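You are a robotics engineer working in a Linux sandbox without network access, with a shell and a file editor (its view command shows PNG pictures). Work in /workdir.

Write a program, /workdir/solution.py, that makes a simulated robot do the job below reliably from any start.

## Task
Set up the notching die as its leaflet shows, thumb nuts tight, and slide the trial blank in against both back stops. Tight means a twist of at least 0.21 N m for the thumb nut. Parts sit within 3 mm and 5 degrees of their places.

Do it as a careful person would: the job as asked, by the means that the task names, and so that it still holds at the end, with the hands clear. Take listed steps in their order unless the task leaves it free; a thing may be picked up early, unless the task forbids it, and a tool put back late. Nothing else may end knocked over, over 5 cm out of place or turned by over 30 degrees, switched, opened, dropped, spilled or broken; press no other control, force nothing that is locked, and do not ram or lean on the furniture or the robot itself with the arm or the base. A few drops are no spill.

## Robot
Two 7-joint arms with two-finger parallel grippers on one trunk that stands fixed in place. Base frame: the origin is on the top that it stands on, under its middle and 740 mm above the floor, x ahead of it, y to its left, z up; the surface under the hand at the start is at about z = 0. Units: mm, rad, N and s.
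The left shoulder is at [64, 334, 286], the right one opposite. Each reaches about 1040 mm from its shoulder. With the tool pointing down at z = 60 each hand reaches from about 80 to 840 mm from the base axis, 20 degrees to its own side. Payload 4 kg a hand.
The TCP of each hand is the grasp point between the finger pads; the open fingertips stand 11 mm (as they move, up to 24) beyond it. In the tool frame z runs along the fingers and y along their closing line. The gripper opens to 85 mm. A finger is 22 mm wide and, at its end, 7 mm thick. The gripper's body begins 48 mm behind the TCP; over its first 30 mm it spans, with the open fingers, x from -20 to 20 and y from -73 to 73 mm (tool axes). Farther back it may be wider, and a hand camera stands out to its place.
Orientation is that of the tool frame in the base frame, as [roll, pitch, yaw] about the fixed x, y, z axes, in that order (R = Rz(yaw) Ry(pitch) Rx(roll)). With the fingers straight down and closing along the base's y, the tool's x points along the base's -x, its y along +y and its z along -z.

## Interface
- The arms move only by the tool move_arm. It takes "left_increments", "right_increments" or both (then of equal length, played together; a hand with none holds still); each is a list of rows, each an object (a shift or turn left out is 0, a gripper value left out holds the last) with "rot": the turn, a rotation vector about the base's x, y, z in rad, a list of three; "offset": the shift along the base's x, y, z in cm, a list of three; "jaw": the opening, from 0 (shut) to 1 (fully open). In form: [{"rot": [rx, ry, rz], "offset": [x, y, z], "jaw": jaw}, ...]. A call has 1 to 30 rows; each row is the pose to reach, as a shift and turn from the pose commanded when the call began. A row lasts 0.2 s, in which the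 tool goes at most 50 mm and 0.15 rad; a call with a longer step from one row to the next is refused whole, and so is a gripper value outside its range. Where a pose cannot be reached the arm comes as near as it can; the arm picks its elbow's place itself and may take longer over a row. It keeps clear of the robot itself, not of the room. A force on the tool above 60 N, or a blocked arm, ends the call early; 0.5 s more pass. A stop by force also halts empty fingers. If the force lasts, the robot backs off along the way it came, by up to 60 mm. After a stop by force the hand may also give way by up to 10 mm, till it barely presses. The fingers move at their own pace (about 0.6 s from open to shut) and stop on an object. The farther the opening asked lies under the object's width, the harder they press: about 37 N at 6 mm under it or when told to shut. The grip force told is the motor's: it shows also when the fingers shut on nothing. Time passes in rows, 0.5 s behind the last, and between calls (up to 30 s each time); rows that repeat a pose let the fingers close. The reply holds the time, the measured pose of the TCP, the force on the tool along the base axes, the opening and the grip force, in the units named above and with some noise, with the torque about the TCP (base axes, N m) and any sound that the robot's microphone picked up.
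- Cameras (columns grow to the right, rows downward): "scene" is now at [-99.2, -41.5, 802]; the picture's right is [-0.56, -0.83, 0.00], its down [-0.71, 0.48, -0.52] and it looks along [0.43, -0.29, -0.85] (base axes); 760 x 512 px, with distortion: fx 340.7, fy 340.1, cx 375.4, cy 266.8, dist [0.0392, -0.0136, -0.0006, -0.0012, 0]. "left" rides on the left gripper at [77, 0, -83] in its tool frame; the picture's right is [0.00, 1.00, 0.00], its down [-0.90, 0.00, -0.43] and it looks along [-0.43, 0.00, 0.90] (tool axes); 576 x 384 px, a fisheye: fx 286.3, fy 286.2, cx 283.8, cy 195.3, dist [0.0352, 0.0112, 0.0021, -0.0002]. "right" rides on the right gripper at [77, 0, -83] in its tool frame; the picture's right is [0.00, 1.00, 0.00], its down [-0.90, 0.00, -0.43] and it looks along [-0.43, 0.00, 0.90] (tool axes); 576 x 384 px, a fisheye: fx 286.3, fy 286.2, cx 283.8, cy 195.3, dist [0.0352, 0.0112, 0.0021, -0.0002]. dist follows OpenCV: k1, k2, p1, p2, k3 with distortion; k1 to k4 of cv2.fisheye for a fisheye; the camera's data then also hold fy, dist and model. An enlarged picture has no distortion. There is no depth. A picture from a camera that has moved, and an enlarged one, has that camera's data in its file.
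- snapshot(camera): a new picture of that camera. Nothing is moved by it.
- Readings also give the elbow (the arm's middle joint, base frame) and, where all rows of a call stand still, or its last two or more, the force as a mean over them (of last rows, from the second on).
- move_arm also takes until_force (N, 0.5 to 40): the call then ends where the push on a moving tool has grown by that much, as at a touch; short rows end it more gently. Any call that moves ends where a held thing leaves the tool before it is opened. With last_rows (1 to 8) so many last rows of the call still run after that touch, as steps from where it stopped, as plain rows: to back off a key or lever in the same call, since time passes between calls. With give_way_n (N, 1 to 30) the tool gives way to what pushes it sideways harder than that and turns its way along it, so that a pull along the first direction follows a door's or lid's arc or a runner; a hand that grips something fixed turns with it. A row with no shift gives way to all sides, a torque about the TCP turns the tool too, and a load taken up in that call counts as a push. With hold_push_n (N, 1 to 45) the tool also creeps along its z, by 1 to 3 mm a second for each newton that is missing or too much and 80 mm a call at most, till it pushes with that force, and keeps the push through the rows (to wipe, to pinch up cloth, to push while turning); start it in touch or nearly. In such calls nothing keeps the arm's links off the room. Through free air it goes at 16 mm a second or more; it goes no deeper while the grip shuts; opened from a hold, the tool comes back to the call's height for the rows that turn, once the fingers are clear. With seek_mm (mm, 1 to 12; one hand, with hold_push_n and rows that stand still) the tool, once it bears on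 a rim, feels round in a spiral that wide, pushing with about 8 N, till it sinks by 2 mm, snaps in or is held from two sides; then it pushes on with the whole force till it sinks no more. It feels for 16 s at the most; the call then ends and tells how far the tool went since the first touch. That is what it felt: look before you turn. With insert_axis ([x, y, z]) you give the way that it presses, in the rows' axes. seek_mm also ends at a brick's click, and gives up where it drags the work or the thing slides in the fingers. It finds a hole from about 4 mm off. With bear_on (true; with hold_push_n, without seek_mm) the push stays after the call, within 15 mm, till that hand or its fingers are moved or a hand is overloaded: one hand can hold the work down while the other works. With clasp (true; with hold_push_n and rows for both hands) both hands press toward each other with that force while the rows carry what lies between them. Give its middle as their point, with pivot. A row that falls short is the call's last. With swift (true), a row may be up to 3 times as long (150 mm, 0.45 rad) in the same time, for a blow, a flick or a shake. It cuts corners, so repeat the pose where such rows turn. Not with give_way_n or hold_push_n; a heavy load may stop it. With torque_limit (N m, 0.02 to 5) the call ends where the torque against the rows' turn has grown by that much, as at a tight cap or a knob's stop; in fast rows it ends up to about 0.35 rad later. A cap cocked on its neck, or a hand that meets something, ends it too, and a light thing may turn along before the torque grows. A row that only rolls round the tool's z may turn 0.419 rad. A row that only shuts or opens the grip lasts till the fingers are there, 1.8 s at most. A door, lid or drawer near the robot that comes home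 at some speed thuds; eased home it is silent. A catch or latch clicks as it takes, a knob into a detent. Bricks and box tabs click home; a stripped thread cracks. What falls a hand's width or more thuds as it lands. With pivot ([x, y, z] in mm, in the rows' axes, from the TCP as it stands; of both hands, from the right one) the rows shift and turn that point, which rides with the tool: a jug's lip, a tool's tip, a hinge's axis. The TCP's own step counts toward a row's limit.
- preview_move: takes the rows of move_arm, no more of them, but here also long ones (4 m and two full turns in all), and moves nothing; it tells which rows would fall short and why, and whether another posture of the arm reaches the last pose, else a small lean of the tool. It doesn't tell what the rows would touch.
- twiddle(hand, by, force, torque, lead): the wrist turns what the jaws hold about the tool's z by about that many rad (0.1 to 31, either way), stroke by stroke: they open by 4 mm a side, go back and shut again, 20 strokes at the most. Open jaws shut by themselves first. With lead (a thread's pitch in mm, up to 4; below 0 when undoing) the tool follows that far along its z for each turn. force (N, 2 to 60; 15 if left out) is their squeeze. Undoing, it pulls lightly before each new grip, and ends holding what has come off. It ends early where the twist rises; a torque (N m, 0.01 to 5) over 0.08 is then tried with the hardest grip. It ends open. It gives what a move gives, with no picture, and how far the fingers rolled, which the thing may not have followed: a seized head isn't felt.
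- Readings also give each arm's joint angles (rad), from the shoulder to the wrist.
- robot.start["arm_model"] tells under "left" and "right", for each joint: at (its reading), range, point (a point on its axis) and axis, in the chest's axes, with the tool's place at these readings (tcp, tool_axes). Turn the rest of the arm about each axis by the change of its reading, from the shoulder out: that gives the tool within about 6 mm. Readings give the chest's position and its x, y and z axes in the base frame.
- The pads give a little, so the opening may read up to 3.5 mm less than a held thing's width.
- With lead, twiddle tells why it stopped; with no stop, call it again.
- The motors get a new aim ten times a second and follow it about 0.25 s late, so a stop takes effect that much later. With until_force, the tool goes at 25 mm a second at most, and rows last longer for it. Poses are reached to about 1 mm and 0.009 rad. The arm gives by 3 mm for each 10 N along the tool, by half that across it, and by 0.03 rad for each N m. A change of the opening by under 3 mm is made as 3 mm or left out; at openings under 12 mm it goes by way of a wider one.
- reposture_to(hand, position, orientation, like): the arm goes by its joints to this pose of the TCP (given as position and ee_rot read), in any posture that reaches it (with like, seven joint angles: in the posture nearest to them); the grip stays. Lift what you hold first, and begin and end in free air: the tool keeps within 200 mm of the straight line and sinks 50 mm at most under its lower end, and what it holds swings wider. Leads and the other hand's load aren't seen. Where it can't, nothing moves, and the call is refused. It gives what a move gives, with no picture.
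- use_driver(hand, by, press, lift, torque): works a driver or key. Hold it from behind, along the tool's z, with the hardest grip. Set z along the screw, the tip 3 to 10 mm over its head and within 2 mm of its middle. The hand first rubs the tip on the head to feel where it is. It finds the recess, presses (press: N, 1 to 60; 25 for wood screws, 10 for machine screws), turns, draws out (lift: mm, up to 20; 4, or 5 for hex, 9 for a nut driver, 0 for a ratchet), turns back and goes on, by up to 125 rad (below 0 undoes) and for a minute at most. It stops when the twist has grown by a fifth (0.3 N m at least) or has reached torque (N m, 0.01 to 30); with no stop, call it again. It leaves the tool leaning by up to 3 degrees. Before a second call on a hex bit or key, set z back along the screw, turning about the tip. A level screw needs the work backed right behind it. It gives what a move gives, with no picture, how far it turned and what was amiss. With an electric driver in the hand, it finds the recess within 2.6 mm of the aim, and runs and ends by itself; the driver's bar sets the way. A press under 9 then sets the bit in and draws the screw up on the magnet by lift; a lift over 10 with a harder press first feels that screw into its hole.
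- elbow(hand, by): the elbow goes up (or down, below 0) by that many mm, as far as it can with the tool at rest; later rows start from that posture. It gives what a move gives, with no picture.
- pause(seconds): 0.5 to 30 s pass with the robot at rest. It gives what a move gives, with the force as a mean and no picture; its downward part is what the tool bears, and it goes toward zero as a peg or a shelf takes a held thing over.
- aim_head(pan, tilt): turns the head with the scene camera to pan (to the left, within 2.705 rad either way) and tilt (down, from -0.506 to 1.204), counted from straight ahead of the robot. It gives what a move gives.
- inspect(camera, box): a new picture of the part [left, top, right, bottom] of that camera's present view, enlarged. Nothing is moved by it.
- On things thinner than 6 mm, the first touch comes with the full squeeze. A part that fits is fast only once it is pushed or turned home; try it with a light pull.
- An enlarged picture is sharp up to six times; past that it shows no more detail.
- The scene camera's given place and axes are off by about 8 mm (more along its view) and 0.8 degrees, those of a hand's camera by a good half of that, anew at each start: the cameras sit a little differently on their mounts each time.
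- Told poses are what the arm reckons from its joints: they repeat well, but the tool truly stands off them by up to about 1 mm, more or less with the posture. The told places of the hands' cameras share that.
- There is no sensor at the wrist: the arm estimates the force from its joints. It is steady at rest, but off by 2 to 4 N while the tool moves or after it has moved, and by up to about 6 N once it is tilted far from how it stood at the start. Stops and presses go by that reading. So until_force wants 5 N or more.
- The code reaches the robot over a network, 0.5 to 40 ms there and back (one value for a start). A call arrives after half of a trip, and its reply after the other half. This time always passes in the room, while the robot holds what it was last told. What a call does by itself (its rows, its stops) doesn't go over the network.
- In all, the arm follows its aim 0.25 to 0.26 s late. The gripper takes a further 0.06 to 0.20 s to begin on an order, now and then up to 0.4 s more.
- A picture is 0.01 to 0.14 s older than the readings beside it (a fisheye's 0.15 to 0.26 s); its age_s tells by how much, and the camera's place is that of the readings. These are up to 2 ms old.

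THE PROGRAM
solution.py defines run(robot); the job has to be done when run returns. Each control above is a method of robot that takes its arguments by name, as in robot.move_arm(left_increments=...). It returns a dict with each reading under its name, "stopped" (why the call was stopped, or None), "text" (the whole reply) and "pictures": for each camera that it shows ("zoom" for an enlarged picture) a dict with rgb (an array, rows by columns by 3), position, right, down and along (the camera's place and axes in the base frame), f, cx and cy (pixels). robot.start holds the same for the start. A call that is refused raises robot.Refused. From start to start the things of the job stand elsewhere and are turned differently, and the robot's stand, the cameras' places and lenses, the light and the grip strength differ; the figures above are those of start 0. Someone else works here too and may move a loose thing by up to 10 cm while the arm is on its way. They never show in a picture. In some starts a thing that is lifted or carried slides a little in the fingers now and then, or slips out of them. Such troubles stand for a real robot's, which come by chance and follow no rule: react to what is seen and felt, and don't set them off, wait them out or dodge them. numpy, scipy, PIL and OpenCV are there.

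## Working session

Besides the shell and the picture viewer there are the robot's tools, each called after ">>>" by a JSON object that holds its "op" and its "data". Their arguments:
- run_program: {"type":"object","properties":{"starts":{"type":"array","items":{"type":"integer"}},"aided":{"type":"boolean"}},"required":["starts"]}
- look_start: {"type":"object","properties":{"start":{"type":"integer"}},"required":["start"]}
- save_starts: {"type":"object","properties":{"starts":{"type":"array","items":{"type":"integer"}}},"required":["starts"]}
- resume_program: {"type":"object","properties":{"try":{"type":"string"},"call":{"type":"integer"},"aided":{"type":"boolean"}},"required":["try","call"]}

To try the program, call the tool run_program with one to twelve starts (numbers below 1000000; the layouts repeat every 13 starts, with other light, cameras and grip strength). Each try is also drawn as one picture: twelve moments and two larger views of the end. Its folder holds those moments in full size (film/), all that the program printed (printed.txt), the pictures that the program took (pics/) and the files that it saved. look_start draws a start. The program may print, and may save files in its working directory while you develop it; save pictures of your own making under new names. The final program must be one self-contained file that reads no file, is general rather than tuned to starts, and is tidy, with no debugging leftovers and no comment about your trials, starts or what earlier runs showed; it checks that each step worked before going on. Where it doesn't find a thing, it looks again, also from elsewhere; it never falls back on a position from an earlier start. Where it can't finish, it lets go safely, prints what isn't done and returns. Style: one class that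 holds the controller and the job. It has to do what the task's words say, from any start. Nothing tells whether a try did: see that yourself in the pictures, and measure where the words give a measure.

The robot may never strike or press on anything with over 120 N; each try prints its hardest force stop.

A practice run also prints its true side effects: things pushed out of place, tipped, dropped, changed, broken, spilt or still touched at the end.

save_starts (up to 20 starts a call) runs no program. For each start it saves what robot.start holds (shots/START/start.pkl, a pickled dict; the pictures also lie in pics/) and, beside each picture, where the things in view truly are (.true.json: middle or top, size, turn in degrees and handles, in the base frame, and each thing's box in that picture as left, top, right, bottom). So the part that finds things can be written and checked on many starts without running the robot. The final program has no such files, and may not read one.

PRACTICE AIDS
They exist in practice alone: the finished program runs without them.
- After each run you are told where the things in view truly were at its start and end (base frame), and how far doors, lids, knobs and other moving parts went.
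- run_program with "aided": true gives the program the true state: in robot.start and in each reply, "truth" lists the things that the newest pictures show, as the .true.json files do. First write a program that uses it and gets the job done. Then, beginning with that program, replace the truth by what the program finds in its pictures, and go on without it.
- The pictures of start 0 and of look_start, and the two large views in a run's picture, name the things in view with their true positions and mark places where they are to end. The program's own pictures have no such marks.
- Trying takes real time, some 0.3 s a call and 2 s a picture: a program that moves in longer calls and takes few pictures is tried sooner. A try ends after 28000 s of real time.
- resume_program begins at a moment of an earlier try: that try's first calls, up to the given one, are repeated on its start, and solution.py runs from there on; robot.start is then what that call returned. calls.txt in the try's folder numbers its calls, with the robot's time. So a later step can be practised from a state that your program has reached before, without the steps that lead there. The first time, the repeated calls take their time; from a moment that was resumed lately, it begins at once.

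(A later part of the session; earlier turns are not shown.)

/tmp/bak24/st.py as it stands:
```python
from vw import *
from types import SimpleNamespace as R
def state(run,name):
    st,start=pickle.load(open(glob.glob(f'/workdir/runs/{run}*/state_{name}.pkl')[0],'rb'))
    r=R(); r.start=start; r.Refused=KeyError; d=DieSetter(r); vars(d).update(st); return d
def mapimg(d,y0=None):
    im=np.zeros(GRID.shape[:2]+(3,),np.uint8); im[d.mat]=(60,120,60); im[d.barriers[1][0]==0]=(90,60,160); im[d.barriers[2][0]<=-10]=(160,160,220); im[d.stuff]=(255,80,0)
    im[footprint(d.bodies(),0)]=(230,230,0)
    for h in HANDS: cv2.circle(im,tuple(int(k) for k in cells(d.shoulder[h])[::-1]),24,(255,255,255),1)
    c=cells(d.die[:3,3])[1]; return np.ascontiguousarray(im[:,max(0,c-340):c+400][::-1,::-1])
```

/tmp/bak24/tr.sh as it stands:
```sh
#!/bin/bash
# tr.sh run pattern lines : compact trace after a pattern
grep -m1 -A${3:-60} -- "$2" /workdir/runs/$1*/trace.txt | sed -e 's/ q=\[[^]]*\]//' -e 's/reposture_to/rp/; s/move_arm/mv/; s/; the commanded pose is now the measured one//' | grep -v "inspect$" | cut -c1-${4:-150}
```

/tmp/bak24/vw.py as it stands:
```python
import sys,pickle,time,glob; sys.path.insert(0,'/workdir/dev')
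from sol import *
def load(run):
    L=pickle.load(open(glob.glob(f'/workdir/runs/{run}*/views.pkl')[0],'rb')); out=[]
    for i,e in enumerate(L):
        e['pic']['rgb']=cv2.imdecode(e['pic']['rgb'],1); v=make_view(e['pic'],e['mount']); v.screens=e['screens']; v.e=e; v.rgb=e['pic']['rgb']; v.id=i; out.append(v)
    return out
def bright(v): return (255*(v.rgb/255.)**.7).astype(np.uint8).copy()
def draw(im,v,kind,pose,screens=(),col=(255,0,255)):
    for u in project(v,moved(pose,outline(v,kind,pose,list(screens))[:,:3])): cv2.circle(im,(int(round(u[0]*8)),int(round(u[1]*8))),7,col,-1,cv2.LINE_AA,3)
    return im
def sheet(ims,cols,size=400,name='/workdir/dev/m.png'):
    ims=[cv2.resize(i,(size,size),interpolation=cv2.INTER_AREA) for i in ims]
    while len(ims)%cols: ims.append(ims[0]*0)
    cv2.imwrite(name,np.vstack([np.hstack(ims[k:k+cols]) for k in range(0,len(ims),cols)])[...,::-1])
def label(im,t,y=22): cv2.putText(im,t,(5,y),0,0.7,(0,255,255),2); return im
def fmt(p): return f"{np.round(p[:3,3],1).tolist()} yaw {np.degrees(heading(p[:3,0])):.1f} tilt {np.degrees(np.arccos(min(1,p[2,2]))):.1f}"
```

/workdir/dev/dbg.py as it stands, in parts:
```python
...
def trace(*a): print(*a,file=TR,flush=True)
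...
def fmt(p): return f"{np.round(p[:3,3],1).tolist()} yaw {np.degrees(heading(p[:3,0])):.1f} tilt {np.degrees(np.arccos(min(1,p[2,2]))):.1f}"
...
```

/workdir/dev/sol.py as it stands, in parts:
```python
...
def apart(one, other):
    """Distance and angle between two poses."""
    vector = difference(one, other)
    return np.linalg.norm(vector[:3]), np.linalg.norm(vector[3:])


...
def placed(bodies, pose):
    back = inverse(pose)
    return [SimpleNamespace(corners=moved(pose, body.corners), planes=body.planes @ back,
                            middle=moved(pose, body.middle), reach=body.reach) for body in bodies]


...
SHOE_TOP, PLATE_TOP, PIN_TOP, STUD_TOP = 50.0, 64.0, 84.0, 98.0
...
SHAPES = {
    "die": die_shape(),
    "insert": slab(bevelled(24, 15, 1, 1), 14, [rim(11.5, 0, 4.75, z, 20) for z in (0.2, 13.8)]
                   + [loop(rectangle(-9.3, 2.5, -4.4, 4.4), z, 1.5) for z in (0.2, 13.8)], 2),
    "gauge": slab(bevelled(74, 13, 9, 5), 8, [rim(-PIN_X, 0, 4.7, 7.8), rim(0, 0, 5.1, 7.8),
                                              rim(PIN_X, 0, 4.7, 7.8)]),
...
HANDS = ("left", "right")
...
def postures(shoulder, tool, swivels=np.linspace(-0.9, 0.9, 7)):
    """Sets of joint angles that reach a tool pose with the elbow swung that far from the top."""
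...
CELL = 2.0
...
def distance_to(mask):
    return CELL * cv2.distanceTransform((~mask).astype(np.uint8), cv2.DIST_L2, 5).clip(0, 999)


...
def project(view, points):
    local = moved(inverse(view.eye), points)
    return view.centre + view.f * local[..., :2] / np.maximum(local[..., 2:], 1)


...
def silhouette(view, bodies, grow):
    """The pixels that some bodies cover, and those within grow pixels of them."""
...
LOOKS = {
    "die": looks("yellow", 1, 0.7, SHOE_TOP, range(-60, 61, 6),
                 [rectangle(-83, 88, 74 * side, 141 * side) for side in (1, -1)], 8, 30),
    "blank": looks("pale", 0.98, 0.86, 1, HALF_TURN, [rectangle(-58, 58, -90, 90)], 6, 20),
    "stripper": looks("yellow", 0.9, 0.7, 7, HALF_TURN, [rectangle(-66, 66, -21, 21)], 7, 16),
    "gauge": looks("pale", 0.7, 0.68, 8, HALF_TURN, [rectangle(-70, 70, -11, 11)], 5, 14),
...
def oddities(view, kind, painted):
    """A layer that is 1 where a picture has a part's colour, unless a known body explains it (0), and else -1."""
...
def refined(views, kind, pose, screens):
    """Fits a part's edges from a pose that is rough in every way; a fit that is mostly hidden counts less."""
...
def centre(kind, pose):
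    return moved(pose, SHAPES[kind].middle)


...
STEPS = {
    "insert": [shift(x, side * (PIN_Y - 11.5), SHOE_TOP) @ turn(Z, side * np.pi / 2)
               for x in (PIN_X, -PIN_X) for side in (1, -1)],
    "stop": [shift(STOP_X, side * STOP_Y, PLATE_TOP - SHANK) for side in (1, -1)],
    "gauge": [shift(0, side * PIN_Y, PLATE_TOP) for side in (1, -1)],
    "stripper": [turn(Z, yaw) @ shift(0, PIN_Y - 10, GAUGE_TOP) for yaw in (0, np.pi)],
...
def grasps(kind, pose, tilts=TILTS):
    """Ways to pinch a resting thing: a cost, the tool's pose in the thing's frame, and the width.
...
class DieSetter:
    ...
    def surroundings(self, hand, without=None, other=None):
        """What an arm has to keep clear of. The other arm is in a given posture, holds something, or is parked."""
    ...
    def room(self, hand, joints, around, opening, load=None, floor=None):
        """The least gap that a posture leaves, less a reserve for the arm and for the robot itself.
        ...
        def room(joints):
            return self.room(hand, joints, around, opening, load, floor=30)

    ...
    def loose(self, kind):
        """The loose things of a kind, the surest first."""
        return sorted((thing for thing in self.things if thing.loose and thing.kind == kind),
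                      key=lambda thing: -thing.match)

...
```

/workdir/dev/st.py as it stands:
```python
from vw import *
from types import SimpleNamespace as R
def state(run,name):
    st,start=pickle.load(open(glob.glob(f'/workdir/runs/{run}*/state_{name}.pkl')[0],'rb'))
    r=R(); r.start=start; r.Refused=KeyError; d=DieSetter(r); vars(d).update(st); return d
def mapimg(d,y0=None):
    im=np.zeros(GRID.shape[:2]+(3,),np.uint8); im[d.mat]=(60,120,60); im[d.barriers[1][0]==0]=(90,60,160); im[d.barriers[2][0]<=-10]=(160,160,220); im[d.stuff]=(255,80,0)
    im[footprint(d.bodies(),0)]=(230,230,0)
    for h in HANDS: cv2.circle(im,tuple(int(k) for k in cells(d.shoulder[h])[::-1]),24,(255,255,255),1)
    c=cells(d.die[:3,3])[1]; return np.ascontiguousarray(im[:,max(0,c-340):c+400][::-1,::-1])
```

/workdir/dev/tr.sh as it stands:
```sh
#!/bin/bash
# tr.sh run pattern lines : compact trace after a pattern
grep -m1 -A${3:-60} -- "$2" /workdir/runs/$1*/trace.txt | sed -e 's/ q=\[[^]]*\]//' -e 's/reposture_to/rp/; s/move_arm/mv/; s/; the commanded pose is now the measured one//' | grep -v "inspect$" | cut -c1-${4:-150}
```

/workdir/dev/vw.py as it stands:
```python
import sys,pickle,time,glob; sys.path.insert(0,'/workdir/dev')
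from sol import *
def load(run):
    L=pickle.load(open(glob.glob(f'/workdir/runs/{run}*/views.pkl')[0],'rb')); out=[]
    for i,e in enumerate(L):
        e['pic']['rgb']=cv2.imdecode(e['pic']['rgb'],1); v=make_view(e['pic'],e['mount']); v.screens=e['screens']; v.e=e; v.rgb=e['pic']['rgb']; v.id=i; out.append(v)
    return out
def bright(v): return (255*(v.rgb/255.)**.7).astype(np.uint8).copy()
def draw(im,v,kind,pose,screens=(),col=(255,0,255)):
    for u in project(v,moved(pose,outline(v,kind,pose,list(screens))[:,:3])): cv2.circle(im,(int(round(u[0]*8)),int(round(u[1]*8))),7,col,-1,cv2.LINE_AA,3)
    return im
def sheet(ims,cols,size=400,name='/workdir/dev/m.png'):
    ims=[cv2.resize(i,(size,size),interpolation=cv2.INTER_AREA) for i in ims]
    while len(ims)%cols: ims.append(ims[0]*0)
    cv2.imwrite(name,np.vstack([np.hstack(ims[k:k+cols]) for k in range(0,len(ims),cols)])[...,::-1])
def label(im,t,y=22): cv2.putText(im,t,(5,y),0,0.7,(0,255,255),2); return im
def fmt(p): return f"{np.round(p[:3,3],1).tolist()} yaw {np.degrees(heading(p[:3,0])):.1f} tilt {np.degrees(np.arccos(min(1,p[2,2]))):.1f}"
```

```bash
cd /workdir/dev; cat > t70.py <<'E'
from st import *
d=state('027_start1009','insert')
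V=load('027_start1009')
v=[v for v in V if any(k=='insert' and abs(p[2,2]-.87)<.05 for k,p in v.e['things'])]
print(len(v))
import re
seats=[d.die@s for s in STEPS['insert']]
for t,i in zip(d.loose('insert')[:3],(1,2,3)): pass
pose=None
for w in V:
    for f in w.e.get('fits',[]):
        if f['kind']=='insert' and f['share']>.97 and abs(f['pose'][2,2]-.865)<.03: pose=f['pose']; ids=f['views']; scr=f['screens']
print(fmt(pose),ids,pose.round(2))
ims=[]
for i in ids:
    w=V[i]; im=bright(w); draw(im,w,'insert',pose,scr); u=project(w,centre('insert',pose)[None])[0].astype(int); ims.append(np.ascontiguousarray(im[max(0,u[1]-90):u[1]+90,max(0,u[0]-90):u[0]+90]))
sheet(ims,3,360)
ins=d.loose('insert')
far=sorted(seats,key=lambda s:-apart(s,pose)[0])[:3]
for t,s in zip(ins,far): t.pose=s; t.loose=False
th=ins[3]; th.pose=pose
around={h:d.surroundings(h,th) for h in HANDS}
for (cost,grip,width) in grasps('insert',pose):
    tool=pose@grip
    for h in ['left']:
        q=postures(d.shoulder[h],tool)
        if len(q): print(round(cost,2),round(width),'tilt',np.degrees(np.arccos(-tool[2,2])).round(),[round(d.room(h,q[0],around[h],int(width+e)),1) for e in (0,8,18)])
pickle.dump((pose,),open('c1009.pkl','wb'))
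E
python3 t70.py | head -90
```

```text
0
[357.6, 76.2, 56.5] yaw -30.8 tilt 29.4 [68, 69, 70] [[ 8.6000e-01  4.6000e-01 -2.3000e-01  3.5756e+02]
 [-5.1000e-01  7.4000e-01 -4.3000e-01  7.6190e+01]
 [-2.0000e-02  4.9000e-01  8.7000e-01  5.6470e+01]
 [ 0.0000e+00  0.0000e+00  0.0000e+00  1.0000e+00]]
0.0 30 tilt 29.0 [np.float64(-2.0), np.float64(-3.3), np.float64(-4.5)]
0.0 30 tilt 29.0 [np.float64(-2.0), np.float64(-3.3), np.float64(-4.5)]
0.14 30 tilt 33.0 [np.float64(-1.9), np.float64(-3.2), np.float64(-4.5)]
0.14 30 tilt 32.0 [np.float64(-1.6), np.float64(-2.9), np.float64(-4.1)]
0.14 30 tilt 32.0 [np.float64(-1.6), np.float64(-2.9), np.float64(-4.1)]
0.14 30 tilt 33.0 [np.float64(-1.9), np.float64(-3.2), np.float64(-4.5)]
0.48 30 tilt 41.0 [np.float64(-1.8), np.float64(-3.2), np.float64(-4.6)]
0.48 30 tilt 39.0 [np.float64(-16.7), np.float64(-16.7), np.float64(-16.7)]
0.48 30 tilt 39.0 [np.float64(-16.7), np.float64(-16.7), np.float64(-16.7)]
0.48 30 tilt 41.0 [np.float64(-1.8), np.float64(-3.2), np.float64(-4.6)]
0.5 30 tilt 29.0 [np.float64(-2.2), np.float64(-3.5), np.float64(-4.7)]
0.5 30 tilt 29.0 [np.float64(-2.0), np.float64(-3.0), np.float64(-4.3)]
0.5 30 tilt 29.0 [np.float64(-2.0), np.float64(-3.0), np.float64(-4.3)]
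0.5 30 tilt 29.0 [np.float64(-2.2), np.float64(-3.5), np.float64(-4.7)]
0.64 30 tilt 33.0 [np.float64(-2.1), np.float64(-3.4), np.float64(-4.7)]
0.64 30 tilt 32.0 [np.float64(-1.8), np.float64(-3.1), np.float64(-4.4)]
0.64 30 tilt 32.0 [np.float64(-2.3), np.float64(-3.0), np.float64(-3.9)]
0.64 30 tilt 33.0 [np.float64(-2.4), np.float64(-3.0), np.float64(-4.3)]
0.64 30 tilt 33.0 [np.float64(-2.4), np.float64(-3.0), np.float64(-4.3)]
0.64 30 tilt 32.0 [np.float64(-2.3), np.float64(-3.0), np.float64(-3.9)]
0.64 30 tilt 32.0 [np.float64(-1.8), np.float64(-3.1), np.float64(-4.4)]
0.64 30 tilt 33.0 [np.float64(-2.1), np.float64(-3.4), np.float64(-4.7)]
0.97 30 tilt 49.0 [np.float64(-1.7), np.float64(-3.2), np.float64(-4.8)]
0.97 30 tilt 47.0 [np.float64(-1.7), np.float64(-3.1), np.float64(-4.6)]
0.97 30 tilt 47.0 [np.float64(-1.7), np.float64(-3.1), np.float64(-4.6)]
0.97 30 tilt 49.0 [np.float64(-1.7), np.float64(-3.2), np.float64(-4.8)]
0.98 30 tilt 41.0 [np.float64(-2.1), np.float64(-3.4), np.float64(-4.8)]
0.98 30 tilt 39.0 [np.float64(-12.7), np.float64(-12.7), np.float64(-12.7)]
0.98 30 tilt 39.0 [np.float64(-20.2), np.float64(-20.2), np.float64(-20.2)]
0.98 30 tilt 41.0 [np.float64(-3.2), np.float64(-3.0), np.float64(-4.4)]
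0.98 30 tilt 41.0 [np.float64(-3.2), np.float64(-3.0), np.float64(-4.4)]
0.98 30 tilt 39.0 [np.float64(-20.2), np.float64(-20.2), np.float64(-20.2)]
0.98 30 tilt 39.0 [np.float64(-12.7), np.float64(-12.7), np.float64(-12.7)]
0.98 30 tilt 41.0 [np.float64(-2.1), np.float64(-3.4), np.float64(-4.8)]
1.0 48 tilt 29.0 [np.float64(-2.9), np.float64(-2.9), np.float64(-2.5)]
1.0 48 tilt 29.0 [np.float64(-2.9), np.float64(-2.9), np.float64(-2.5)]
1.14 48 tilt 14.0 [np.float64(-2.9), np.float64(-3.2), np.float64(-2.5)]
1.14 48 tilt 44.0 [np.float64(-2.9), np.float64(-2.8), np.float64(-2.0)]
1.14 48 tilt 44.0 [np.float64(-2.9), np.float64(-2.8), np.float64(-2.0)]
1.14 48 tilt 14.0 [np.float64(-2.9), np.float64(-3.2), np.float64(-2.5)]
1.47 30 tilt 49.0 [np.float64(-2.0), np.float64(-3.4), np.float64(-5.0)]
1.47 30 tilt 47.0 [np.float64(-1.9), np.float64(-3.3), np.float64(-4.8)]
1.47 30 tilt 49.0 [np.float64(-1.8), np.float64(-3.0), np.float64(-4.5)]
1.47 30 tilt 49.0 [np.float64(-1.8), np.float64(-3.0), np.float64(-4.5)]
1.47 30 tilt 47.0 [np.float64(-1.9), np.float64(-3.3), np.float64(-4.8)]
1.47 30 tilt 49.0 [np.float64(-2.0), np.float64(-3.4), np.float64(-5.0)]
1.48 48 tilt 2.0 [np.float64(-2.9), np.float64(-3.3), np.float64(-2.7)]
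1.48 48 tilt 57.0 [np.float64(-2.8), np.float64(-2.3), np.float64(-2.3)]
1.48 48 tilt 57.0 [np.float64(-2.8), np.float64(-2.3), np.float64(-2.3)]
1.48 48 tilt 2.0 [np.float64(-2.9), np.float64(-3.3), np.float64(-2.7)]
1.97 48 tilt 11.0 [np.float64(-2.9), np.float64(-3.5), np.float64(-2.4)]
1.97 48 tilt 69.0 [np.float64(-2.9), np.float64(-3.2), np.float64(-1.6)]
1.97 48 tilt 69.0 [np.float64(-2.9), np.float64(-3.2), np.float64(-1.6)]
1.97 48 tilt 11.0 [np.float64(-2.9), np.float64(-3.5), np.float64(-2.4)]
2.02 30 tilt 57.0 [np.float64(-3.1), np.float64(-3.0), np.float64(-4.7)]
2.02 30 tilt 57.0 [np.float64(-3.1), np.float64(-3.0), np.float64(-4.7)]
2.52 48 tilt 21.0 [np.float64(-3.0), np.float64(-3.2), np.float64(-2.4)]
2.52 48 tilt 79.0 [np.float64(-12.4), np.float64(-12.4), np.float64(-12.4)]
2.52 48 tilt 79.0 [np.float64(-2.9), np.float64(-2.9), np.float64(-1.9)]
2.52 48 tilt 21.0 [np.float64(-3.0), np.float64(-3.2), np.float64(-2.4)]
```

View /workdir/dev/m.png

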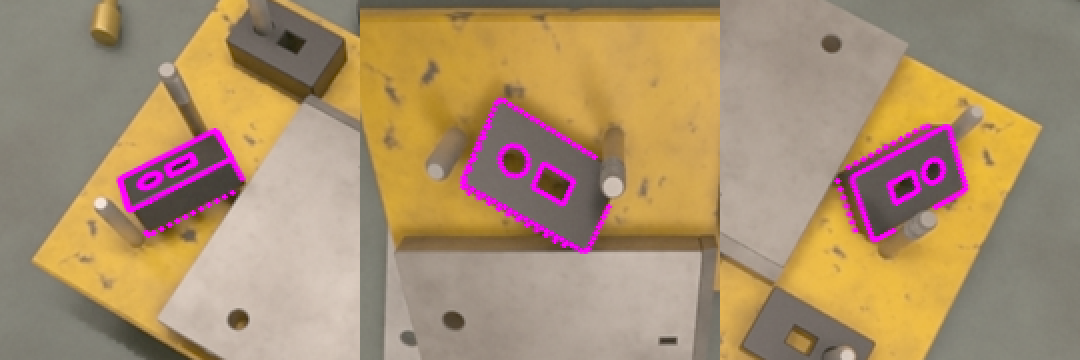

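```bash
cd /workdir/dev; cat > t71.py <<'E'
from st import *
ims=[]
for run,kind,xy in (('027_start1009','insert',(428.6,530)),('027_start1010','nut',(441,604))):
    V=load(run); n=0
    for w in V:
        fs=[f for f in w.e.get('fits',[]) if f['kind']==kind and np.linalg.norm(f['pose'][:2,3]-xy)<8]
        if fs and n<60:
            f=max(fs,key=lambda f:f['share']); dist=apart(w.eye,f['pose'])[0]
            n+=1
            if n in (1,3,6):
                im=bright(w); draw(im,w,kind,f['pose'],f['screens']); u=project(w,centre(kind,f['pose'])[None])[0].astype(int); c=np.ascontiguousarray(im[max(0,u[1]-110):u[1]+110,max(0,u[0]-110):u[0]+110]); ims.append(label(c,f"{w.id} {dist:.0f} {f['share']:.2f}"))
sheet(ims,3,360)
E
python3 t71.py; ./tr.sh 027_start1009 ">> drag insert" 16; grep -iE "pushed|moved|out of place|side eff" ../runs/027_start1009/*.txt | head
```

```text
>> drag insert [428.6, 530.0, 15.0] yaw 105.8 tilt 90.0 
#362 t=1141.0 rp l n=0 p=[496.3, 549.3, 139.7] F=[0.2, -0.5, 0.8] o=85.2   
#363 t=1142.0 mv l n=2 p=[494.6, 549.6, 140.2] F=[0.1, -0.2, 0.7] o=0.0   
  view 77 left eye [595. 575. 183.]
#365 t=1148.8 mv l n=5 p=[462.6, 540.4, 59.1] F=[0.6, 0.2, 1.5] o=0.0   
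#366 t=1150.5 mv l n=6 p=[463.2, 539.3, 41.0] F=[0.0, -0.7, 1.7] o=0.0   
#367 t=1151.8 mv l n=4 p=[463.2, 539.9, 56.4] F=[0.2, -0.3, -0.8] o=0.0   
#368 t=1153.7 mv l n=7 p=[494.6, 549.8, 140.1] F=[-0.2, -0.1, 0.0] o=0.0   
  view 78 left eye [596. 575. 182.]
>> find insert 
<< find [([429.0, 530.0, 15.0], 0.62)]
   TRUTH [([274.0, 265.0, 57.0], 90.0, 0), ([357.0, 74.0, 64.0], -31.0, 30), ([274.0, 75.0, 57.0], -90.0, 0), ([388.0, 265.0, 57.0], 91.0, 0)]
>> bring_out insert [428.6, 530.0, 15.0] yaw 105.8 tilt 90.0
#370 t=1168.6 rp l n=0 p=[429.4, 637.7, 131.6] F=[1.2, -0.5, -0.2] o=0.0   
#371 t=1169.5 mv l n=2 p=[428.8, 638.4, 132.3] F=[1.0, 0.2, -0.7] o=84.8   
```

View /workdir/dev/m.png

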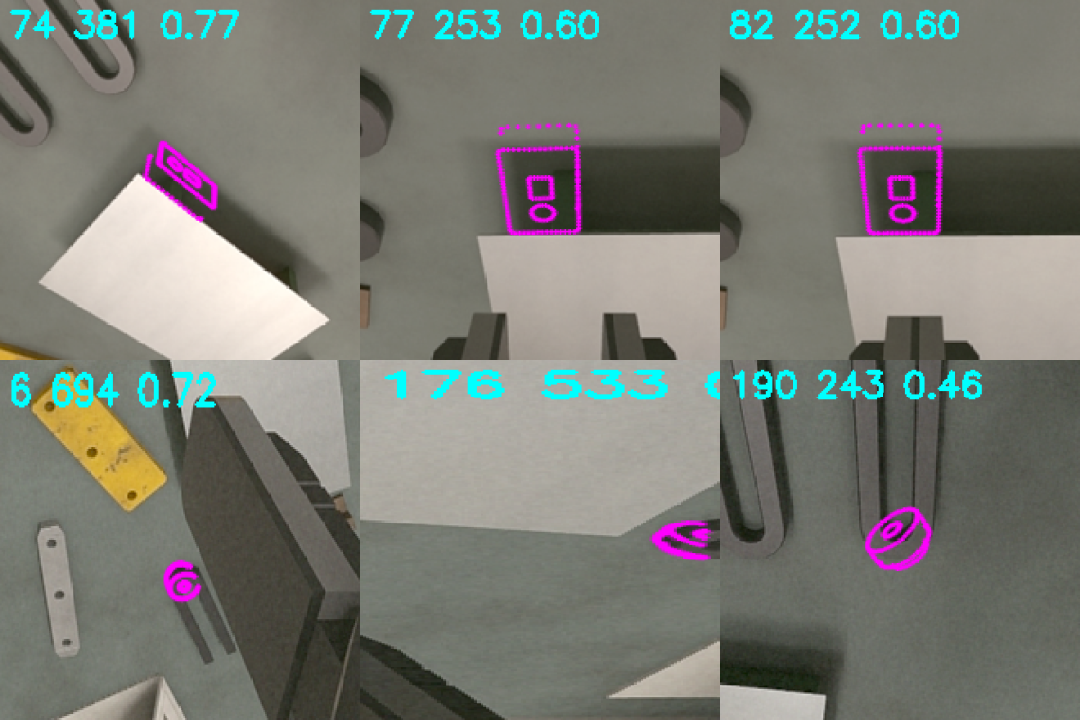

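```bash
cd /workdir/dev; cat t67.py; for r in ../runs/027_*; do echo $r; awk '/^  view/{v=$2} /^<< seek/{print "  ",v,$0}' $r/trace.txt | cut -c1-150 | head -24; done
```

```text
from st import *
import sol
def scene(run,i):
    V=load(run); d=state(run,'insert'); e=V[i].e; d.die=e['die']
    d.things=[loose_thing(k,p,1,100) for k,p in e["things"]]
    if not d.barred.any(): d.map_obstacles(); d.bar_leaflets()
    return d,V
FITS=[]
_al=sol.align
def al(*a,**k):
    r=_al(*a,**k); FITS.append((r[1],r[0],a[2])); return r
sol.align=al
def crop(v,kind,p,h=110):
    im=draw(bright(v),v,kind,p); u=project(v,centre(kind,p)).astype(int).clip(h,im.shape[0]-h); return im[u[1]-h:u[1]+h,u[0]-h:u[0]+h]
if __name__=='__main__':
    ims=[]
    for run,i,kind,place in (('026_start213',15,'insert',(382,-452)),('023_start176',79,'gauge',(336,-423)),('023_start180',80,'gauge',(332,-323)),('026_start219',77,'stripper',(359,-359)),('022_start168',47,'stop',(316,-25))):
        d,V=scene(run,i); t0=time.time(); FITS.clear(); d.seek(kind,np.array(place),V[i:i+3]); print(run,kind,round(time.time()-t0,1))
        out=sorted(FITS,key=lambda f:-f[0])
        for s,q,p in out[:3]: print(f'   {s:.2f}',fmt(q),'from',fmt(p))
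        ims+=[crop(v,kind,out[0][1]) for v in V[i:i+2]]
    sheet(ims,5,260)
../runs/027_start1001
   52 << seek ['[373.3, -579.7, 70.7] yaw -84.4 tilt 90.0 m0.95']
   68 << seek ['[300.5, -449.5, 64.8] yaw -177.9 tilt 0.8 m0.99']
   103 << seek []
   112 << seek []
   125 << seek ['[372.7, -308.1, 4.6] yaw 102.4 tilt 60.2 m0.88']
   129 << seek ['[381.4, -373.6, 41.4] yaw 5.3 tilt 58.9 m0.88']
   147 << seek ['[382.1, -592.3, 69.2] yaw 56.2 tilt 31.7 m0.77']
   156 << seek []
   169 << seek []
   182 << seek ['[416.1, -493.1, 61.3] yaw 87.1 tilt 89.7 m0.80']
../runs/027_start1002
   108 << seek ['[356.1, 189.0, 74.3] yaw -143.0 tilt 9.1 m0.99']
   191 << seek ['[-55.7, 47.3, 12.0] yaw -82.0 tilt 94.6 m0.93']
../runs/027_start1004
   60 << seek ['[189.2, -118.4, 28.8] yaw 81.1 tilt 144.4 m0.86']
   69 << seek ['[317.8, -605.0, 72.5] yaw -125.6 tilt 91.2 m0.89']
../runs/027_start1005
   20 << seek ['[273.5, 219.5, 50.1] yaw 86.3 tilt 3.7 m0.98']
   59 << seek ['[406.7, 128.8, 65.6] yaw 46.6 tilt 1.3 m0.95']
   84 << seek ['[526.3, 511.4, 1.4] yaw -154.7 tilt 2.8 m0.98']
   115 << seek ['[338.6, 124.5, 67.7] yaw -28.3 tilt 5.1 m0.98']
   128 << seek ['[325.9, 142.2, 81.3] yaw 156.7 tilt 178.3 m0.93']
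../runs/027_start1008
   38 << seek ['[356.3, -629.0, 63.6] yaw -31.0 tilt 177.8 m0.98']
   47 << seek ['[356.6, -628.7, 49.4] yaw -30.9 tilt 2.3 m0.99']
   65 << seek ['[234.7, -83.6, 0.5] yaw -133.5 tilt 29.2 m0.98']
   74 << seek ['[420.1, -535.6, 73.2] yaw -91.6 tilt 94.1 m0.87']
   88 << seek []
   99 << seek []
   112 << seek ['[689.8, -448.8, 24.0] yaw 175.8 tilt 43.4 m0.78']
   124 << seek ['[689.8, -448.8, 24.0] yaw 175.8 tilt 43.4 m0.78']
   133 << seek ['[689.8, -448.8, 24.0] yaw 175.8 tilt 43.4 m0.78']
   147 << seek []
   156 << seek []
   165 << seek []
   174 << seek []
../runs/027_start1009
   34 << seek ['[357.6, 76.2, 56.7] yaw -30.7 tilt 30.3 m0.98']
   43 << seek ['[357.9, 76.7, 57.1] yaw -30.9 tilt 30.1 m0.98']
   52 << seek ['[357.8, 76.2, 56.6] yaw -31.1 tilt 29.5 m0.93']
   61 << seek ['[354.3, 70.4, 69.0] yaw -31.0 tilt 149.5 m0.98']
   70 << seek ['[354.3, 70.0, 68.7] yaw -30.9 tilt 150.1 m0.98']
../runs/027_start1010
   27 << seek ['[376.1, 276.0, 64.2] yaw -94.9 tilt 93.5 m0.96']
   41 << seek ['[360.3, 276.8, 61.7] yaw -94.7 tilt 90.8 m0.95']
   50 << seek ['[360.1, 276.9, 64.3] yaw -94.7 tilt 89.9 m0.96']
   59 << seek ['[359.4, 276.8, 64.3] yaw -94.2 tilt 91.1 m0.98']
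   68 << seek ['[373.7, 275.8, 64.4] yaw -95.2 tilt 89.3 m0.90']
   80 << seek ['[359.6, 276.7, 64.4] yaw -94.8 tilt 90.5 m0.95']
   89 << seek ['[357.3, 265.5, 70.3] yaw 77.4 tilt 99.9 m0.79']
   113 << seek ['[411.0, 133.5, 65.0] yaw 136.7 tilt 1.2 m0.95']
   157 << seek ['[338.9, 218.5, 71.1] yaw 9.0 tilt 9.4 m1.00']
../runs/027_start1012
   40 << seek ['[405.0, -351.1, 57.9] yaw 143.4 tilt 22.6 m0.97']
   71 << seek ['[362.7, -399.9, 94.0] yaw -47.5 tilt 179.1 m0.93']
   88 << seek ['[323.4, -318.7, 75.5] yaw 2.3 tilt 49.3 m0.77']
   108 << seek ['[293.4, -490.7, 70.3] yaw -23.5 tilt 18.9 m0.84']
   120 << seek ['[392.8, -616.9, 28.9] yaw -93.5 tilt 24.6 m0.99']
   259 << seek ['[300.3, -443.9, 72.2] yaw -156.2 tilt 70.6 m0.77']
   269 << seek ['[299.1, -447.0, 61.1] yaw -57.1 tilt 20.8 m0.88']
   284 << seek ['[345.2, -365.6, 71.7] yaw 148.3 tilt 36.0 m0.76']
```

```bash
cd /workdir/dev; sed -n 60,188p p2_vis.py
```

```text
    found = []
    while previous[cell] >= 0:
        found, cell = [cell] + found, previous[cell]
    return found


def shifts(way, pose):
    """The shifts that take a thing from a pose to every fourth cell of a way, and to its last."""
    return [np.r_[point - pose[:2, 3], 0] for point in COARSE.reshape(-1, 2)[way[::-4][::-1]]]


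def make_view(picture, mount):
    """An undistorted picture with its camera's pose, corrected by the measured mounting error."""
    axes = np.transpose([picture["right"], picture["down"], picture["along"]])
    told = shift(*picture["position"]) @ turn(Rotation.from_matrix(axes).as_rotvec())
    image = np.log(cv2.GaussianBlur(picture["rgb"].astype(np.float32), (0, 0), 0.8) + 8)
    grain = np.median(np.linalg.norm(image[::3, 1::3] - image[::3, :-1:3], axis=2))
    return SimpleNamespace(told=told, eye=told @ mount, f=picture["f"], image=image, grain=grain,
                           centre=np.array([picture["cx"], picture["cy"]]), screens=[])


def project(view, points):
    local = moved(inverse(view.eye), points)
    return view.centre + view.f * local[..., :2] / np.maximum(local[..., 2:], 1)


def sample(image, pixels):
    return cv2.remap(image, pixels.astype(np.float32), None, cv2.INTER_LINEAR, borderMode=cv2.BORDER_REPLICATE)


def hidden(points, eye, bodies, grow):
    """Which points the bodies, grown by a margin, hide from an eye."""
    result = np.zeros(len(points), bool)
    for body in bodies:
        here = points @ body.planes[:, :3].T + body.planes[:, 3] - grow
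        there = body.planes[:, :3] @ eye + body.planes[:, 3] - grow
        crossing = here / np.where(abs(here - there) < 1e-9, 1e-9, here - there)
        enter = np.where(here > 0, np.where(there < 0, crossing, 2), 0).max(1)
        leave = np.where((here <= 0) & (there > 0), crossing, 1).min(1)
        result |= enter < leave
    return result


def outline(view, kind, pose, screens):
    """The points, with their directions, on those edges of a thing that a picture can show."""
    form, eye = SHAPES[kind], moved(inverse(pose), view.eye[:3, 3])
    edges = [form.edges]
    for x, y, radius, low, high in form.barrels:
        towards = eye[:2] - (x, y)
        spread = np.arccos(radius / max(np.linalg.norm(towards), radius))
        for angle in (heading(towards) + spread, heading(towards) - spread):
            side = x + radius * np.cos(angle), y + radius * np.sin(angle)
            edges.append(line((*side, low), (*side, high), 1.5))
    edges = np.vstack(edges)
    edges = edges[~hidden(edges[:, :3], eye, form.bodies, -0.8)]
    points = moved(pose, edges[:, :3])
    pixels = project(view, points)
    inside = ((pixels > 4) & (pixels < np.array(view.image.shape[1::-1]) - 5)).all(1)
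    return edges[inside & ~hidden(points, view.eye[:3, 3], view.screens + screens, 1.5)]


def cross_sections(view, edges, poses, reach):
    """How clear an edge the picture shows across each edge point, every half pixel within reach.

    Also gives how far each point goes across its edge from the first pose to each of the others.
    """
    pixels = project(view, moved(poses[0], edges[:, :3]))
    along = project(view, moved(poses[0], edges[:, :3] + 0.1 * edges[:, 3:])) - pixels
    along /= np.linalg.norm(along, axis=1, keepdims=True) + 1e-9
    across = along[:, ::-1] * (-1, 1)
    slopes = [((project(view, moved(pose, edges[:, :3])) - pixels) * across).sum(1) for pose in poses[1:]]
    track = pixels[:, None] + np.arange(-reach - 1, reach + 1.1, 0.5)[:, None] * across[:, None]
    strips = [sample(view.image, track + step * along[:, None]) for step in (-2, 0, 2)]
    strip = sum(strips) / 3
    rise = np.linalg.norm(strip[:, 4:] - strip[:, :-4], axis=2)
    askew = np.linalg.norm(strips[2] - strips[0], axis=2)[:, 2:-2] / 2
    rise = np.maximum(rise - 0.5 * askew, 0)
    return rise / (rise + 0.04 + 3 * view.grain), np.transpose(slopes)


def align(views, kind, pose, spread, screens=(), frame=None):
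    """Fits a thing's edges to pictures; returns its pose and the share of its edges that match.

    spread tells how far the first pose may be off, along and about the axes of frame, which by
    default are the base axes in the thing's middle. The search narrows round by round.
    """
    frame = shift(*moved(pose, SHAPES[kind].middle)) if frame is None else frame
    basis = np.diag(spread)[np.flatnonzero(spread)]
    random = np.random.default_rng(0)

    def posed(amounts):
        return frame @ nudge(amounts @ basis) @ inverse(frame) @ pose

    def measure(amounts, scale):
        poses = [posed(amounts + step) for step in np.eye(len(basis) + 1, len(basis), -1) / 100]
        seen = [(view, outline(view, kind, poses[0], list(screens))) for view in views]
        seen = [(view, edges) for view, edges in seen if len(edges) >= 12]
        if not seen:
            return None, None
        pixels_per_mm = max(view.f / apart(view.eye, frame)[0] for view, _ in seen)
        far = np.linalg.norm(np.multiply(spread, np.repeat([1, SHAPES[kind].size.max() / 2], 3)))
        reach = int(min(2 * scale * far * pixels_per_mm, 120)) + 3
        strength, slopes = zip(*(cross_sections(view, edges, poses, reach) for view, edges in seen))
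        return np.vstack(strength), 200 * np.vstack(slopes)

    amounts, share = np.zeros(len(basis)), 0.0
    for scale in (1, 0.45, 0.2, 0.08, 0, 0, 0):
        strength, slopes = measure(amounts, scale)
        if strength is None:
            return pose, 0.0
        rows, middle = np.arange(len(strength)), strength.shape[1] // 2
        if scale:
            width = 1 + 2 * int(0.12 * scale * np.median(np.linalg.norm(slopes, axis=1)))
            strength = ndimage.uniform_filter1d(ndimage.maximum_filter1d(strength, width), width)
            steps = scale * random.normal(size=(3000, len(basis)))
            steps[0] = 0
            columns = np.clip(np.rint(middle + steps @ slopes.T).astype(int), 0, 2 * middle)
            score = strength[rows, columns].mean(1) - 0.004 * ((amounts + steps) ** 2).sum(1)
            amounts = amounts + steps[score.argmax()]
            continue
        peak = 1 + (strength * np.exp(-np.linspace(-1, 1, 2 * middle + 1) ** 2 / 2))[:, 1:-1].argmax(1)
        before, best, after = (strength[rows, peak + k] for k in (-1, 0, 1))
        bow = np.minimum(before - 2 * best + after, -1e-6)
        misses = peak - middle + np.clip((before - after) / (2 * bow), -1, 1)
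        weights = np.where(best > 0.3, best, 0) / (1 + (misses / 2) ** 2)
        normal = slopes.T * weights @ slopes + 20 * np.eye(len(basis))
        amounts = amounts + np.linalg.solve(normal, slopes.T @ (weights * misses) - 20 * amounts)
        share = np.mean((best > 0.35) & (abs(misses) < 3))
    return posed(amounts), share
```

```bash
cd /workdir/dev; cat > t72.py <<'E'
from st import *
import re,sys
NAMES={'insert':'die insert','stop':'back stop','gauge':'side gauge','stripper':'stripper','nut':'thumb nut'}
cases=[]
for run in sorted(glob.glob('/workdir/runs/027_*')):
    r=run.split('/')[-1]; V=load(r); last=0
    for l in open(run+'/trace.txt'):
        m=re.match(r'  view (\d+)',l)
        if m: last=int(m[1])
        m=re.match(r'>> seek (\w+)',l)
        if m: kind=m[1]
        m=re.match(r"<< seek \[(.*)\]$",l)
        if m:
            e=V[last].e; T=e['truth']; T=T['things'] if isinstance(T,dict) else T
            m=re.match(r"'\[(.*?)\]",m[1]); pose=None
            if m:
                p=np.array(eval(m[1])); fs=[f for f in e.get('fits',[]) if f['kind']==kind and np.linalg.norm(f['pose'][:3,3]-p)<.15]
                if not fs: continue
                pose=fs[-1]['pose']
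            vs=[V[i] for i in range(last-2,last+1)]
            for v in vs: v.e={k:x for k,x in v.e.items() if k!='fits'}
            cases.append(dict(run=r,i=last,kind=kind,pose=pose,things=e['things'],die=e['die'],truth=[t for t in T if NAMES[kind] in t['name'] and 'centre' in t],views=[SimpleNamespace(**{k:x for k,x in vars(v).items() if k not in('e','image')}) for v in vs]))
pickle.dump(cases,open('seeks.pkl','wb')); print(len(cases))
E
python3 t72.py; cat > t73.py <<'E'
from st import *
C=pickle.load(open('seeks.pkl','rb')); ims=[]
for n,c in enumerate(C):
    if c['pose'] is None: continue
    kind,pose=c['kind'],c['pose']
    for v in c['views']: v.image=np.log(cv2.GaussianBlur(v.rgb.astype(np.float32),(0,0),0.8)+8)
    bodies=placed(SHAPES['die'].bodies,c['die']); painted=[(b,'yellow' if b.middle[2]<SHOE_TOP else 'pale') for b in bodies]
    for k,p in c['things']:
        bs=placed(SHAPES[k].bodies,p); bodies=bodies+bs; painted+=[(b,LOOKS[k].colour) for b in bs]
    out=[]
    for v in c['views']:
        o=oddities(v,kind,painted); cov=silhouette(v,placed(SHAPES[kind].bodies,pose),0); mm=v.f/apart(v.eye,pose)[0]; od=distance_to(cov)/(CELL*mm)
        out.append((o[cov].mean() if cov.any() else 0,o[(od>2.5)&(od<6)].clip(0).mean() if cov.any() else 0))
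    dist=min([np.linalg.norm(np.subtract(t['centre'],centre(kind,pose))) for t in c['truth']]+[999])
    sh=refined(c['views'],kind,pose,bodies)[1]
    print(n,c['run'][-4:],c['i'],kind,f'dist {dist:.0f} share {sh:.2f}',np.round(out,2).tolist(),np.round(np.mean(out,0),2))
E
python3 t73.py
```

```text
52
0 1001 52 stop dist 1 share 0.94 [[0.5799999833106995, 0.0], [0.6600000262260437, 0.0], [0.5400000214576721, 0.0]] [0.59 0.  ]
1 1001 68 gauge dist 1 share 0.99 [[0.6700000166893005, 0.07999999821186066], [0.7400000095367432, 0.07999999821186066], [0.4000000059604645, 0.009999999776482582]] [0.6  0.06]
4 1001 125 nut dist 345 share 0.86 [[-0.33000001311302185, 0.36000001430511475], [-0.3199999928474426, 0.46000000834465027], [-0.05999999865889549, 0.47999998927116394]] [-0.24  0.43]
5 1001 129 nut dist 267 share 0.87 [[0.8399999737739563, 0.4099999964237213], [0.800000011920929, 0.3400000035762787], [0.949999988079071, 0.6100000143051147]] [0.86 0.45]
6 1001 147 nut dist 69 share 0.82 [[0.4699999988079071, 0.36000001430511475], [0.5099999904632568, 0.3499999940395355], [0.3100000023841858, 0.11999999731779099]] [0.43 0.27]
9 1001 182 nut dist 175 share 0.75 [[0.7900000214576721, 0.3100000023841858], [0.36000001430511475, 0.23000000417232513], [-0.25, 0.17000000178813934]] [0.3  0.24]
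10 1002 108 stripper dist 1 share 0.99 [[0.8100000023841858, 0.009999999776482582], [0.8899999856948853, 0.009999999776482582], [0.8899999856948853, 0.019999999552965164]] [0.87 0.01]
11 1002 191 nut dist 177 share 0.92 [[0.38999998569488525, 0.41999998688697815], [0.47999998927116394, 0.3100000023841858], [0.3799999952316284, 0.44999998807907104]] [0.42 0.39]
12 1004 60 stop dist 448 share 0.87 [[0.44999998807907104, 0.07999999821186066], [0.8199999928474426, 0.23999999463558197], [1.0, 0.25]] [0.76 0.19]
13 1004 69 stop dist 2 share 0.86 [[0.5600000023841858, 0.0], [0.5400000214576721, 0.0], [0.6100000143051147, 0.0]] [0.57 0.  ]
14 1005 20 insert dist 1 share 0.98 [[0.7599999904632568, 0.27000001072883606], [0.7599999904632568, 0.019999999552965164], [0.5699999928474426, 0.019999999552965164]] [0.7 0.1]
15 1005 59 stop dist 2 share 0.94 [[0.550000011920929, 0.0], [0.49000000953674316, 0.07000000029802322], [0.41999998688697815, 0.009999999776482582]] [0.49 0.03]
16 1005 84 gauge dist 2 share 0.97 [[0.22, 0.0], [0.0, 0.0], [0.81, 0.0]] [0.34 0.  ]
17 1005 115 stripper dist 1 share 0.98 [[0.8100000023841858, 0.03999999910593033], [0.800000011920929, 0.05000000074505806], [0.8700000047683716, 0.05999999865889549]] [0.82 0.05]
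18 1005 128 nut dist 2 share 0.94 [[0.8999999761581421, 0.05000000074505806], [0.8799999952316284, 0.019999999552965164], [0.9800000190734863, 0.09000000357627869]] [0.92 0.06]
19 1008 38 insert dist 1 share 0.98 [[0.44999998807907104, 0.10999999940395355], [0.7200000286102295, 0.14000000059604645], [0.5199999809265137, 0.1599999964237213]] [0.56 0.14]
20 1008 47 insert dist 1 share 0.99 [[0.8299999833106995, 0.07000000029802322], [0.8899999856948853, 0.07999999821186066], [0.8899999856948853, 0.17000000178813934]] [0.87 0.1 ]
21 1008 65 stop dist 447 share 0.97 [[0.8399999737739563, 0.25999999046325684], [1.0, 0.25], [0.8700000047683716, 0.23999999463558197]] [0.9  0.25]
22 1008 74 stop dist 1 share 0.85 [[0.5600000023841858, 0.019999999552965164], [0.5899999737739563, 0.0], [0.6600000262260437, 0.0]] [0.61 0.01]
25 1008 112 gauge dist 433 share 0.76 [[0.0, 0.0], [1.0, 0.95], [0.0, 0.0]] [0.33 0.32]
30 1009 34 insert dist 2 share 0.98 [[0.8799999952316284, 0.019999999552965164], [0.9399999976158142, 0.3499999940395355], [0.9300000071525574, 0.23000000417232513]] [0.92 0.2 ]
31 1009 43 insert dist 1 share 0.98 [[0.8399999737739563, 0.05999999865889549], [0.8799999952316284, 0.17000000178813934], [0.9300000071525574, 0.27000001072883606]] [0.88 0.17]
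32 1009 52 insert dist 2 share 0.93 [[0.8199999928474426, 0.3199999928474426], [0.8600000143051147, 0.28999999165534973], [0.9100000262260437, 0.2800000011920929]] [0.86 0.3 ]
33 1009 61 insert dist 1 share 0.98 [[0.9399999976158142, 0.25], [0.8100000023841858, 0.05000000074505806], [0.9100000262260437, 0.10000000149011612]] [0.88 0.14]
34 1009 70 insert dist 2 share 0.98 [[0.9300000071525574, 0.23000000417232513], [0.8600000143051147, 0.23999999463558197], [0.9200000166893005, 0.10000000149011612]] [0.9  0.19]
35 1010 27 insert dist 2 share 0.96 [[0.550000011920929, 0.14000000059604645], [0.6299999952316284, 0.009999999776482582], [0.8700000047683716, 0.20999999344348907]] [0.69 0.12]
36 1010 41 insert dist 3 share 0.95 [[0.7599999904632568, 0.23999999463558197], [0.33000001311302185, 0.1599999964237213], [0.44999998807907104, 0.009999999776482582]] [0.51 0.14]
37 1010 50 insert dist 1 share 0.96 [[0.7099999785423279, 0.10000000149011612], [0.8500000238418579, 0.029999999329447746], [0.7099999785423279, 0.27000001072883606]] [0.76 0.14]
38 1010 59 insert dist 2 share 0.97 [[0.7699999809265137, 0.30000001192092896], [0.3700000047683716, 0.15000000596046448], [0.7400000095367432, 0.14000000059604645]] [0.63 0.2 ]
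39 1010 68 insert dist 1 share 0.90 [[0.7799999713897705, 0.10000000149011612], [0.4000000059604645, 0.009999999776482582], [0.8299999833106995, 0.3700000047683716]] [0.67 0.16]
40 1010 80 insert dist 2 share 0.95 [[0.3400000035762787, 0.11999999731779099], [0.800000011920929, 0.07000000029802322], [0.8100000023841858, 0.10000000149011612]] [0.65 0.1 ]
41 1010 89 insert dist 12 share 0.75 [[0.5799999833106995, 0.36000001430511475], [0.019999999552965164, 0.11999999731779099], [0.5099999904632568, 0.4000000059604645]] [0.37 0.29]
42 1010 113 stop dist 2 share 0.93 [[0.5600000023841858, 0.029999999329447746], [0.6200000047683716, 0.12999999523162842], [0.5199999809265137, 0.20000000298023224]] [0.57 0.12]
43 1010 157 stripper dist 1 share 1.00 [[0.8199999928474426, 0.12999999523162842], [0.7900000214576721, 0.07000000029802322], [0.8500000238418579, 0.05999999865889549]] [0.82 0.09]
44 1012 40 insert dist 3 share 0.97 [[0.8999999761581421, 0.15000000596046448], [0.8700000047683716, 0.3799999952316284], [0.7799999713897705, 0.3799999952316284]] [0.85 0.3 ]
45 1012 71 stop dist 1 share 0.92 [[0.41999998688697815, 0.0], [0.5, 0.0], [0.2800000011920929, 0.0]] [0.4 0. ]
46 1012 88 gauge dist 200 share 0.81 [[-0.9399999976158142, 0.0], [-0.4399999976158142, 0.0], [-0.9300000071525574, 0.0]] [-0.77  0.  ]
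47 1012 108 gauge dist 2 share 0.82 [[0.5699999928474426, 0.03999999910593033], [0.5, 0.019999999552965164], [0.4000000059604645, 0.0]] [0.49 0.02]
48 1012 120 stripper dist 2 share 0.99 [[0.7799999713897705, 0.09000000357627869], [0.7799999713897705, 0.05999999865889549], [0.7900000214576721, 0.009999999776482582]] [0.78 0.05]
49 1012 259 nut dist 4 share 0.80 [[0.8600000143051147, 0.07000000029802322], [0.8399999737739563, 0.07000000029802322], [0.8100000023841858, 0.30000001192092896]] [0.84 0.15]
50 1012 269 nut dist 4 share 0.88 [[0.8600000143051147, 0.4000000059604645], [0.8600000143051147, 0.27000001072883606], [0.9200000166893005, 0.17000000178813934]] [0.88 0.28]
51 1012 284 nut dist 45 share 0.81 [[0.7799999713897705, 0.7200000286102295], [0.699999988079071, 0.23999999463558197], [0.6000000238418579, 0.6000000238418579]] [0.69 0.52]
```

```bash
cd /workdir/dev; ls ../runs/027_start1001; cat > t74.py <<'E'
from st import *
for r in ('027_start1001','027_start1010','027_start1002'):
    V=load(r); seen={}
    for v in V:
        T=v.e['truth']; T=T['things'] if isinstance(T,dict) else T
        for t in T or []:
            if 'thumb nut' in t['name'] and 'centre' in t: seen.setdefault((t['name'],*t['centre'],t['tilt']),[]).append(v.id)
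    print(r,len(V))
    for k,i in seen.items(): print('  ',k,i[0],i[-1],len(i))
E
python3 t74.py | cut -c1-120; grep -n "INJECT nut" -A12 ../runs/027_start1001/trace.txt | cut -c1-200
```

```text
calls.txt
film
film.png
pics
printed.txt
solution.py
state_gauge.pkl
state_insert.pkl
state_nut.pkl
state_stop.pkl
state_stripper.pkl
trace.txt
views.pkl
027_start1001 229
   ('thumb nut', 169.0, -623.0, 8.0, 0) 0 98 99
   ('thumb nut', 452.0, -697.0, 8.0, 0) 0 91 92
   ('thumb nut', 330.0, -635.0, 147.0, 0) 92 92 1
   ('thumb nut', 331.0, -637.0, 112.0, 1) 93 94 2
   ('thumb nut', 331.0, -636.0, 112.0, 1) 95 95 1
   ('thumb nut', 331.0, -637.0, 97.0, 0) 96 228 133
   ('thumb nut', 465.0, -1614.0, 14.0, 90) 99 99 1
   ('thumb nut', 464.0, -1638.0, 14.0, 90) 100 228 129
027_start1010 255
   ('thumb nut', 153.0, 31.0, 8.0, 0) 0 168 169
   ('thumb nut', 304.0, -58.0, 8.0, 0) 0 165 166
   ('thumb nut', 324.0, 7.0, 8.0, 0) 166 173 8
   ('thumb nut', 331.0, 64.0, 146.0, 1) 169 169 1
   ('thumb nut', 331.0, 64.0, 112.0, 0) 170 170 1
   ('thumb nut', 331.0, 64.0, 97.0, 0) 171 254 84
   ('thumb nut', 200.0, -436.0, 14.0, 90) 174 254 81
027_start1002 218
   ('thumb nut', 329.0, -45.0, 8.0, 0) 0 90 91
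   ('thumb nut', 276.0, -72.0, 8.0, 0) 0 124 125
   ('thumb nut', 320.0, -55.0, 8.0, 0) 91 120 30
   ('thumb nut', 232.0, 198.0, 8.0, 180) 121 130 10
   ('thumb nut', 331.0, 64.0, 147.0, 0) 125 125 1
   ('thumb nut', 331.0, 64.0, 112.0, 1) 126 126 1
   ('thumb nut', 331.0, 64.0, 97.0, 0) 127 217 83
   ('thumb nut', 107.0, 161.0, 8.0, 180) 131 136 6
   ('thumb nut', 140.0, 156.0, 8.0, 180) 137 139 3
   ('thumb nut', 103.0, 121.0, 8.0, 180) 140 143 4
   ('thumb nut', 91.0, 119.0, 8.0, 180) 144 158 15
   ('thumb nut', 102.0, 119.0, 8.0, 180) 159 162 4
   ('thumb nut', 102.0, 108.0, 8.0, 180) 163 166 4
   ('thumb nut', 102.0, 106.0, 7.0, 180) 171 174 4
   ('thumb nut', 103.0, 108.0, 8.0, 180) 179 217 39
660:>> INJECT nut [ -5. -10.] 0.43
661-#425 t=876.7 move_arm r n=5 p=[326.5, -434.1, 189.5] F=[1.2, 0.3, 1.6] o=27.3 q=[-0.36, -0.12, -0.09, 2.52, 0.28, 0.33, -0.28]   
662-#426 t=877.8 move_arm r n=1 p=[326.6, -434.1, 189.6] F=[1.3, 0.3, 1.9] o=52.3 q=[-0.36, -0.12, -0.09, 2.52, 0.28, 0.33, -0.28]   
663->> recover
664-#427 pause
665->> seated nut [331.8, -423.7, 89.5] yaw -0.0 tilt 0.0 
666-#428 t=881.7 reposture_to r n=0 p=[304.2, -409.0, 199.8] F=[0.8, -0.1, 1.9] o=52.3 q=[-0.35, 0.03, -0.04, 2.22, 0.0, 0.9, -0.21]   
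667-#429 t=882.6 move_arm r n=2 p=[304.9, -408.7, 197.9] F=[-0.7, 1.4, 1.8] o=85.0 q=[-0.36, 0.04, -0.04, 2.22, -0.01, 0.89, -0.2]   
668-#430 inspect
669-  view 99 right eye [ 376. -450.  290.]
670-#431 t=889.8 reposture_to r n=0 p=[358.4, -408.5, 199.2] F=[2.0, 0.7, 2.2] o=85.0 q=[-0.23, 0.14, 0.03, 2.09, -0.0, 0.9, -2.35]   
671-#432 t=890.7 move_arm r n=2 p=[358.5, -408.6, 198.4] F=[0.6, 2.8, 1.4] o=85.0 q=[-0.23, 0.14, 0.03, 2.09, -0.0, 0.9, -2.35]   
672-#433 inspect
```

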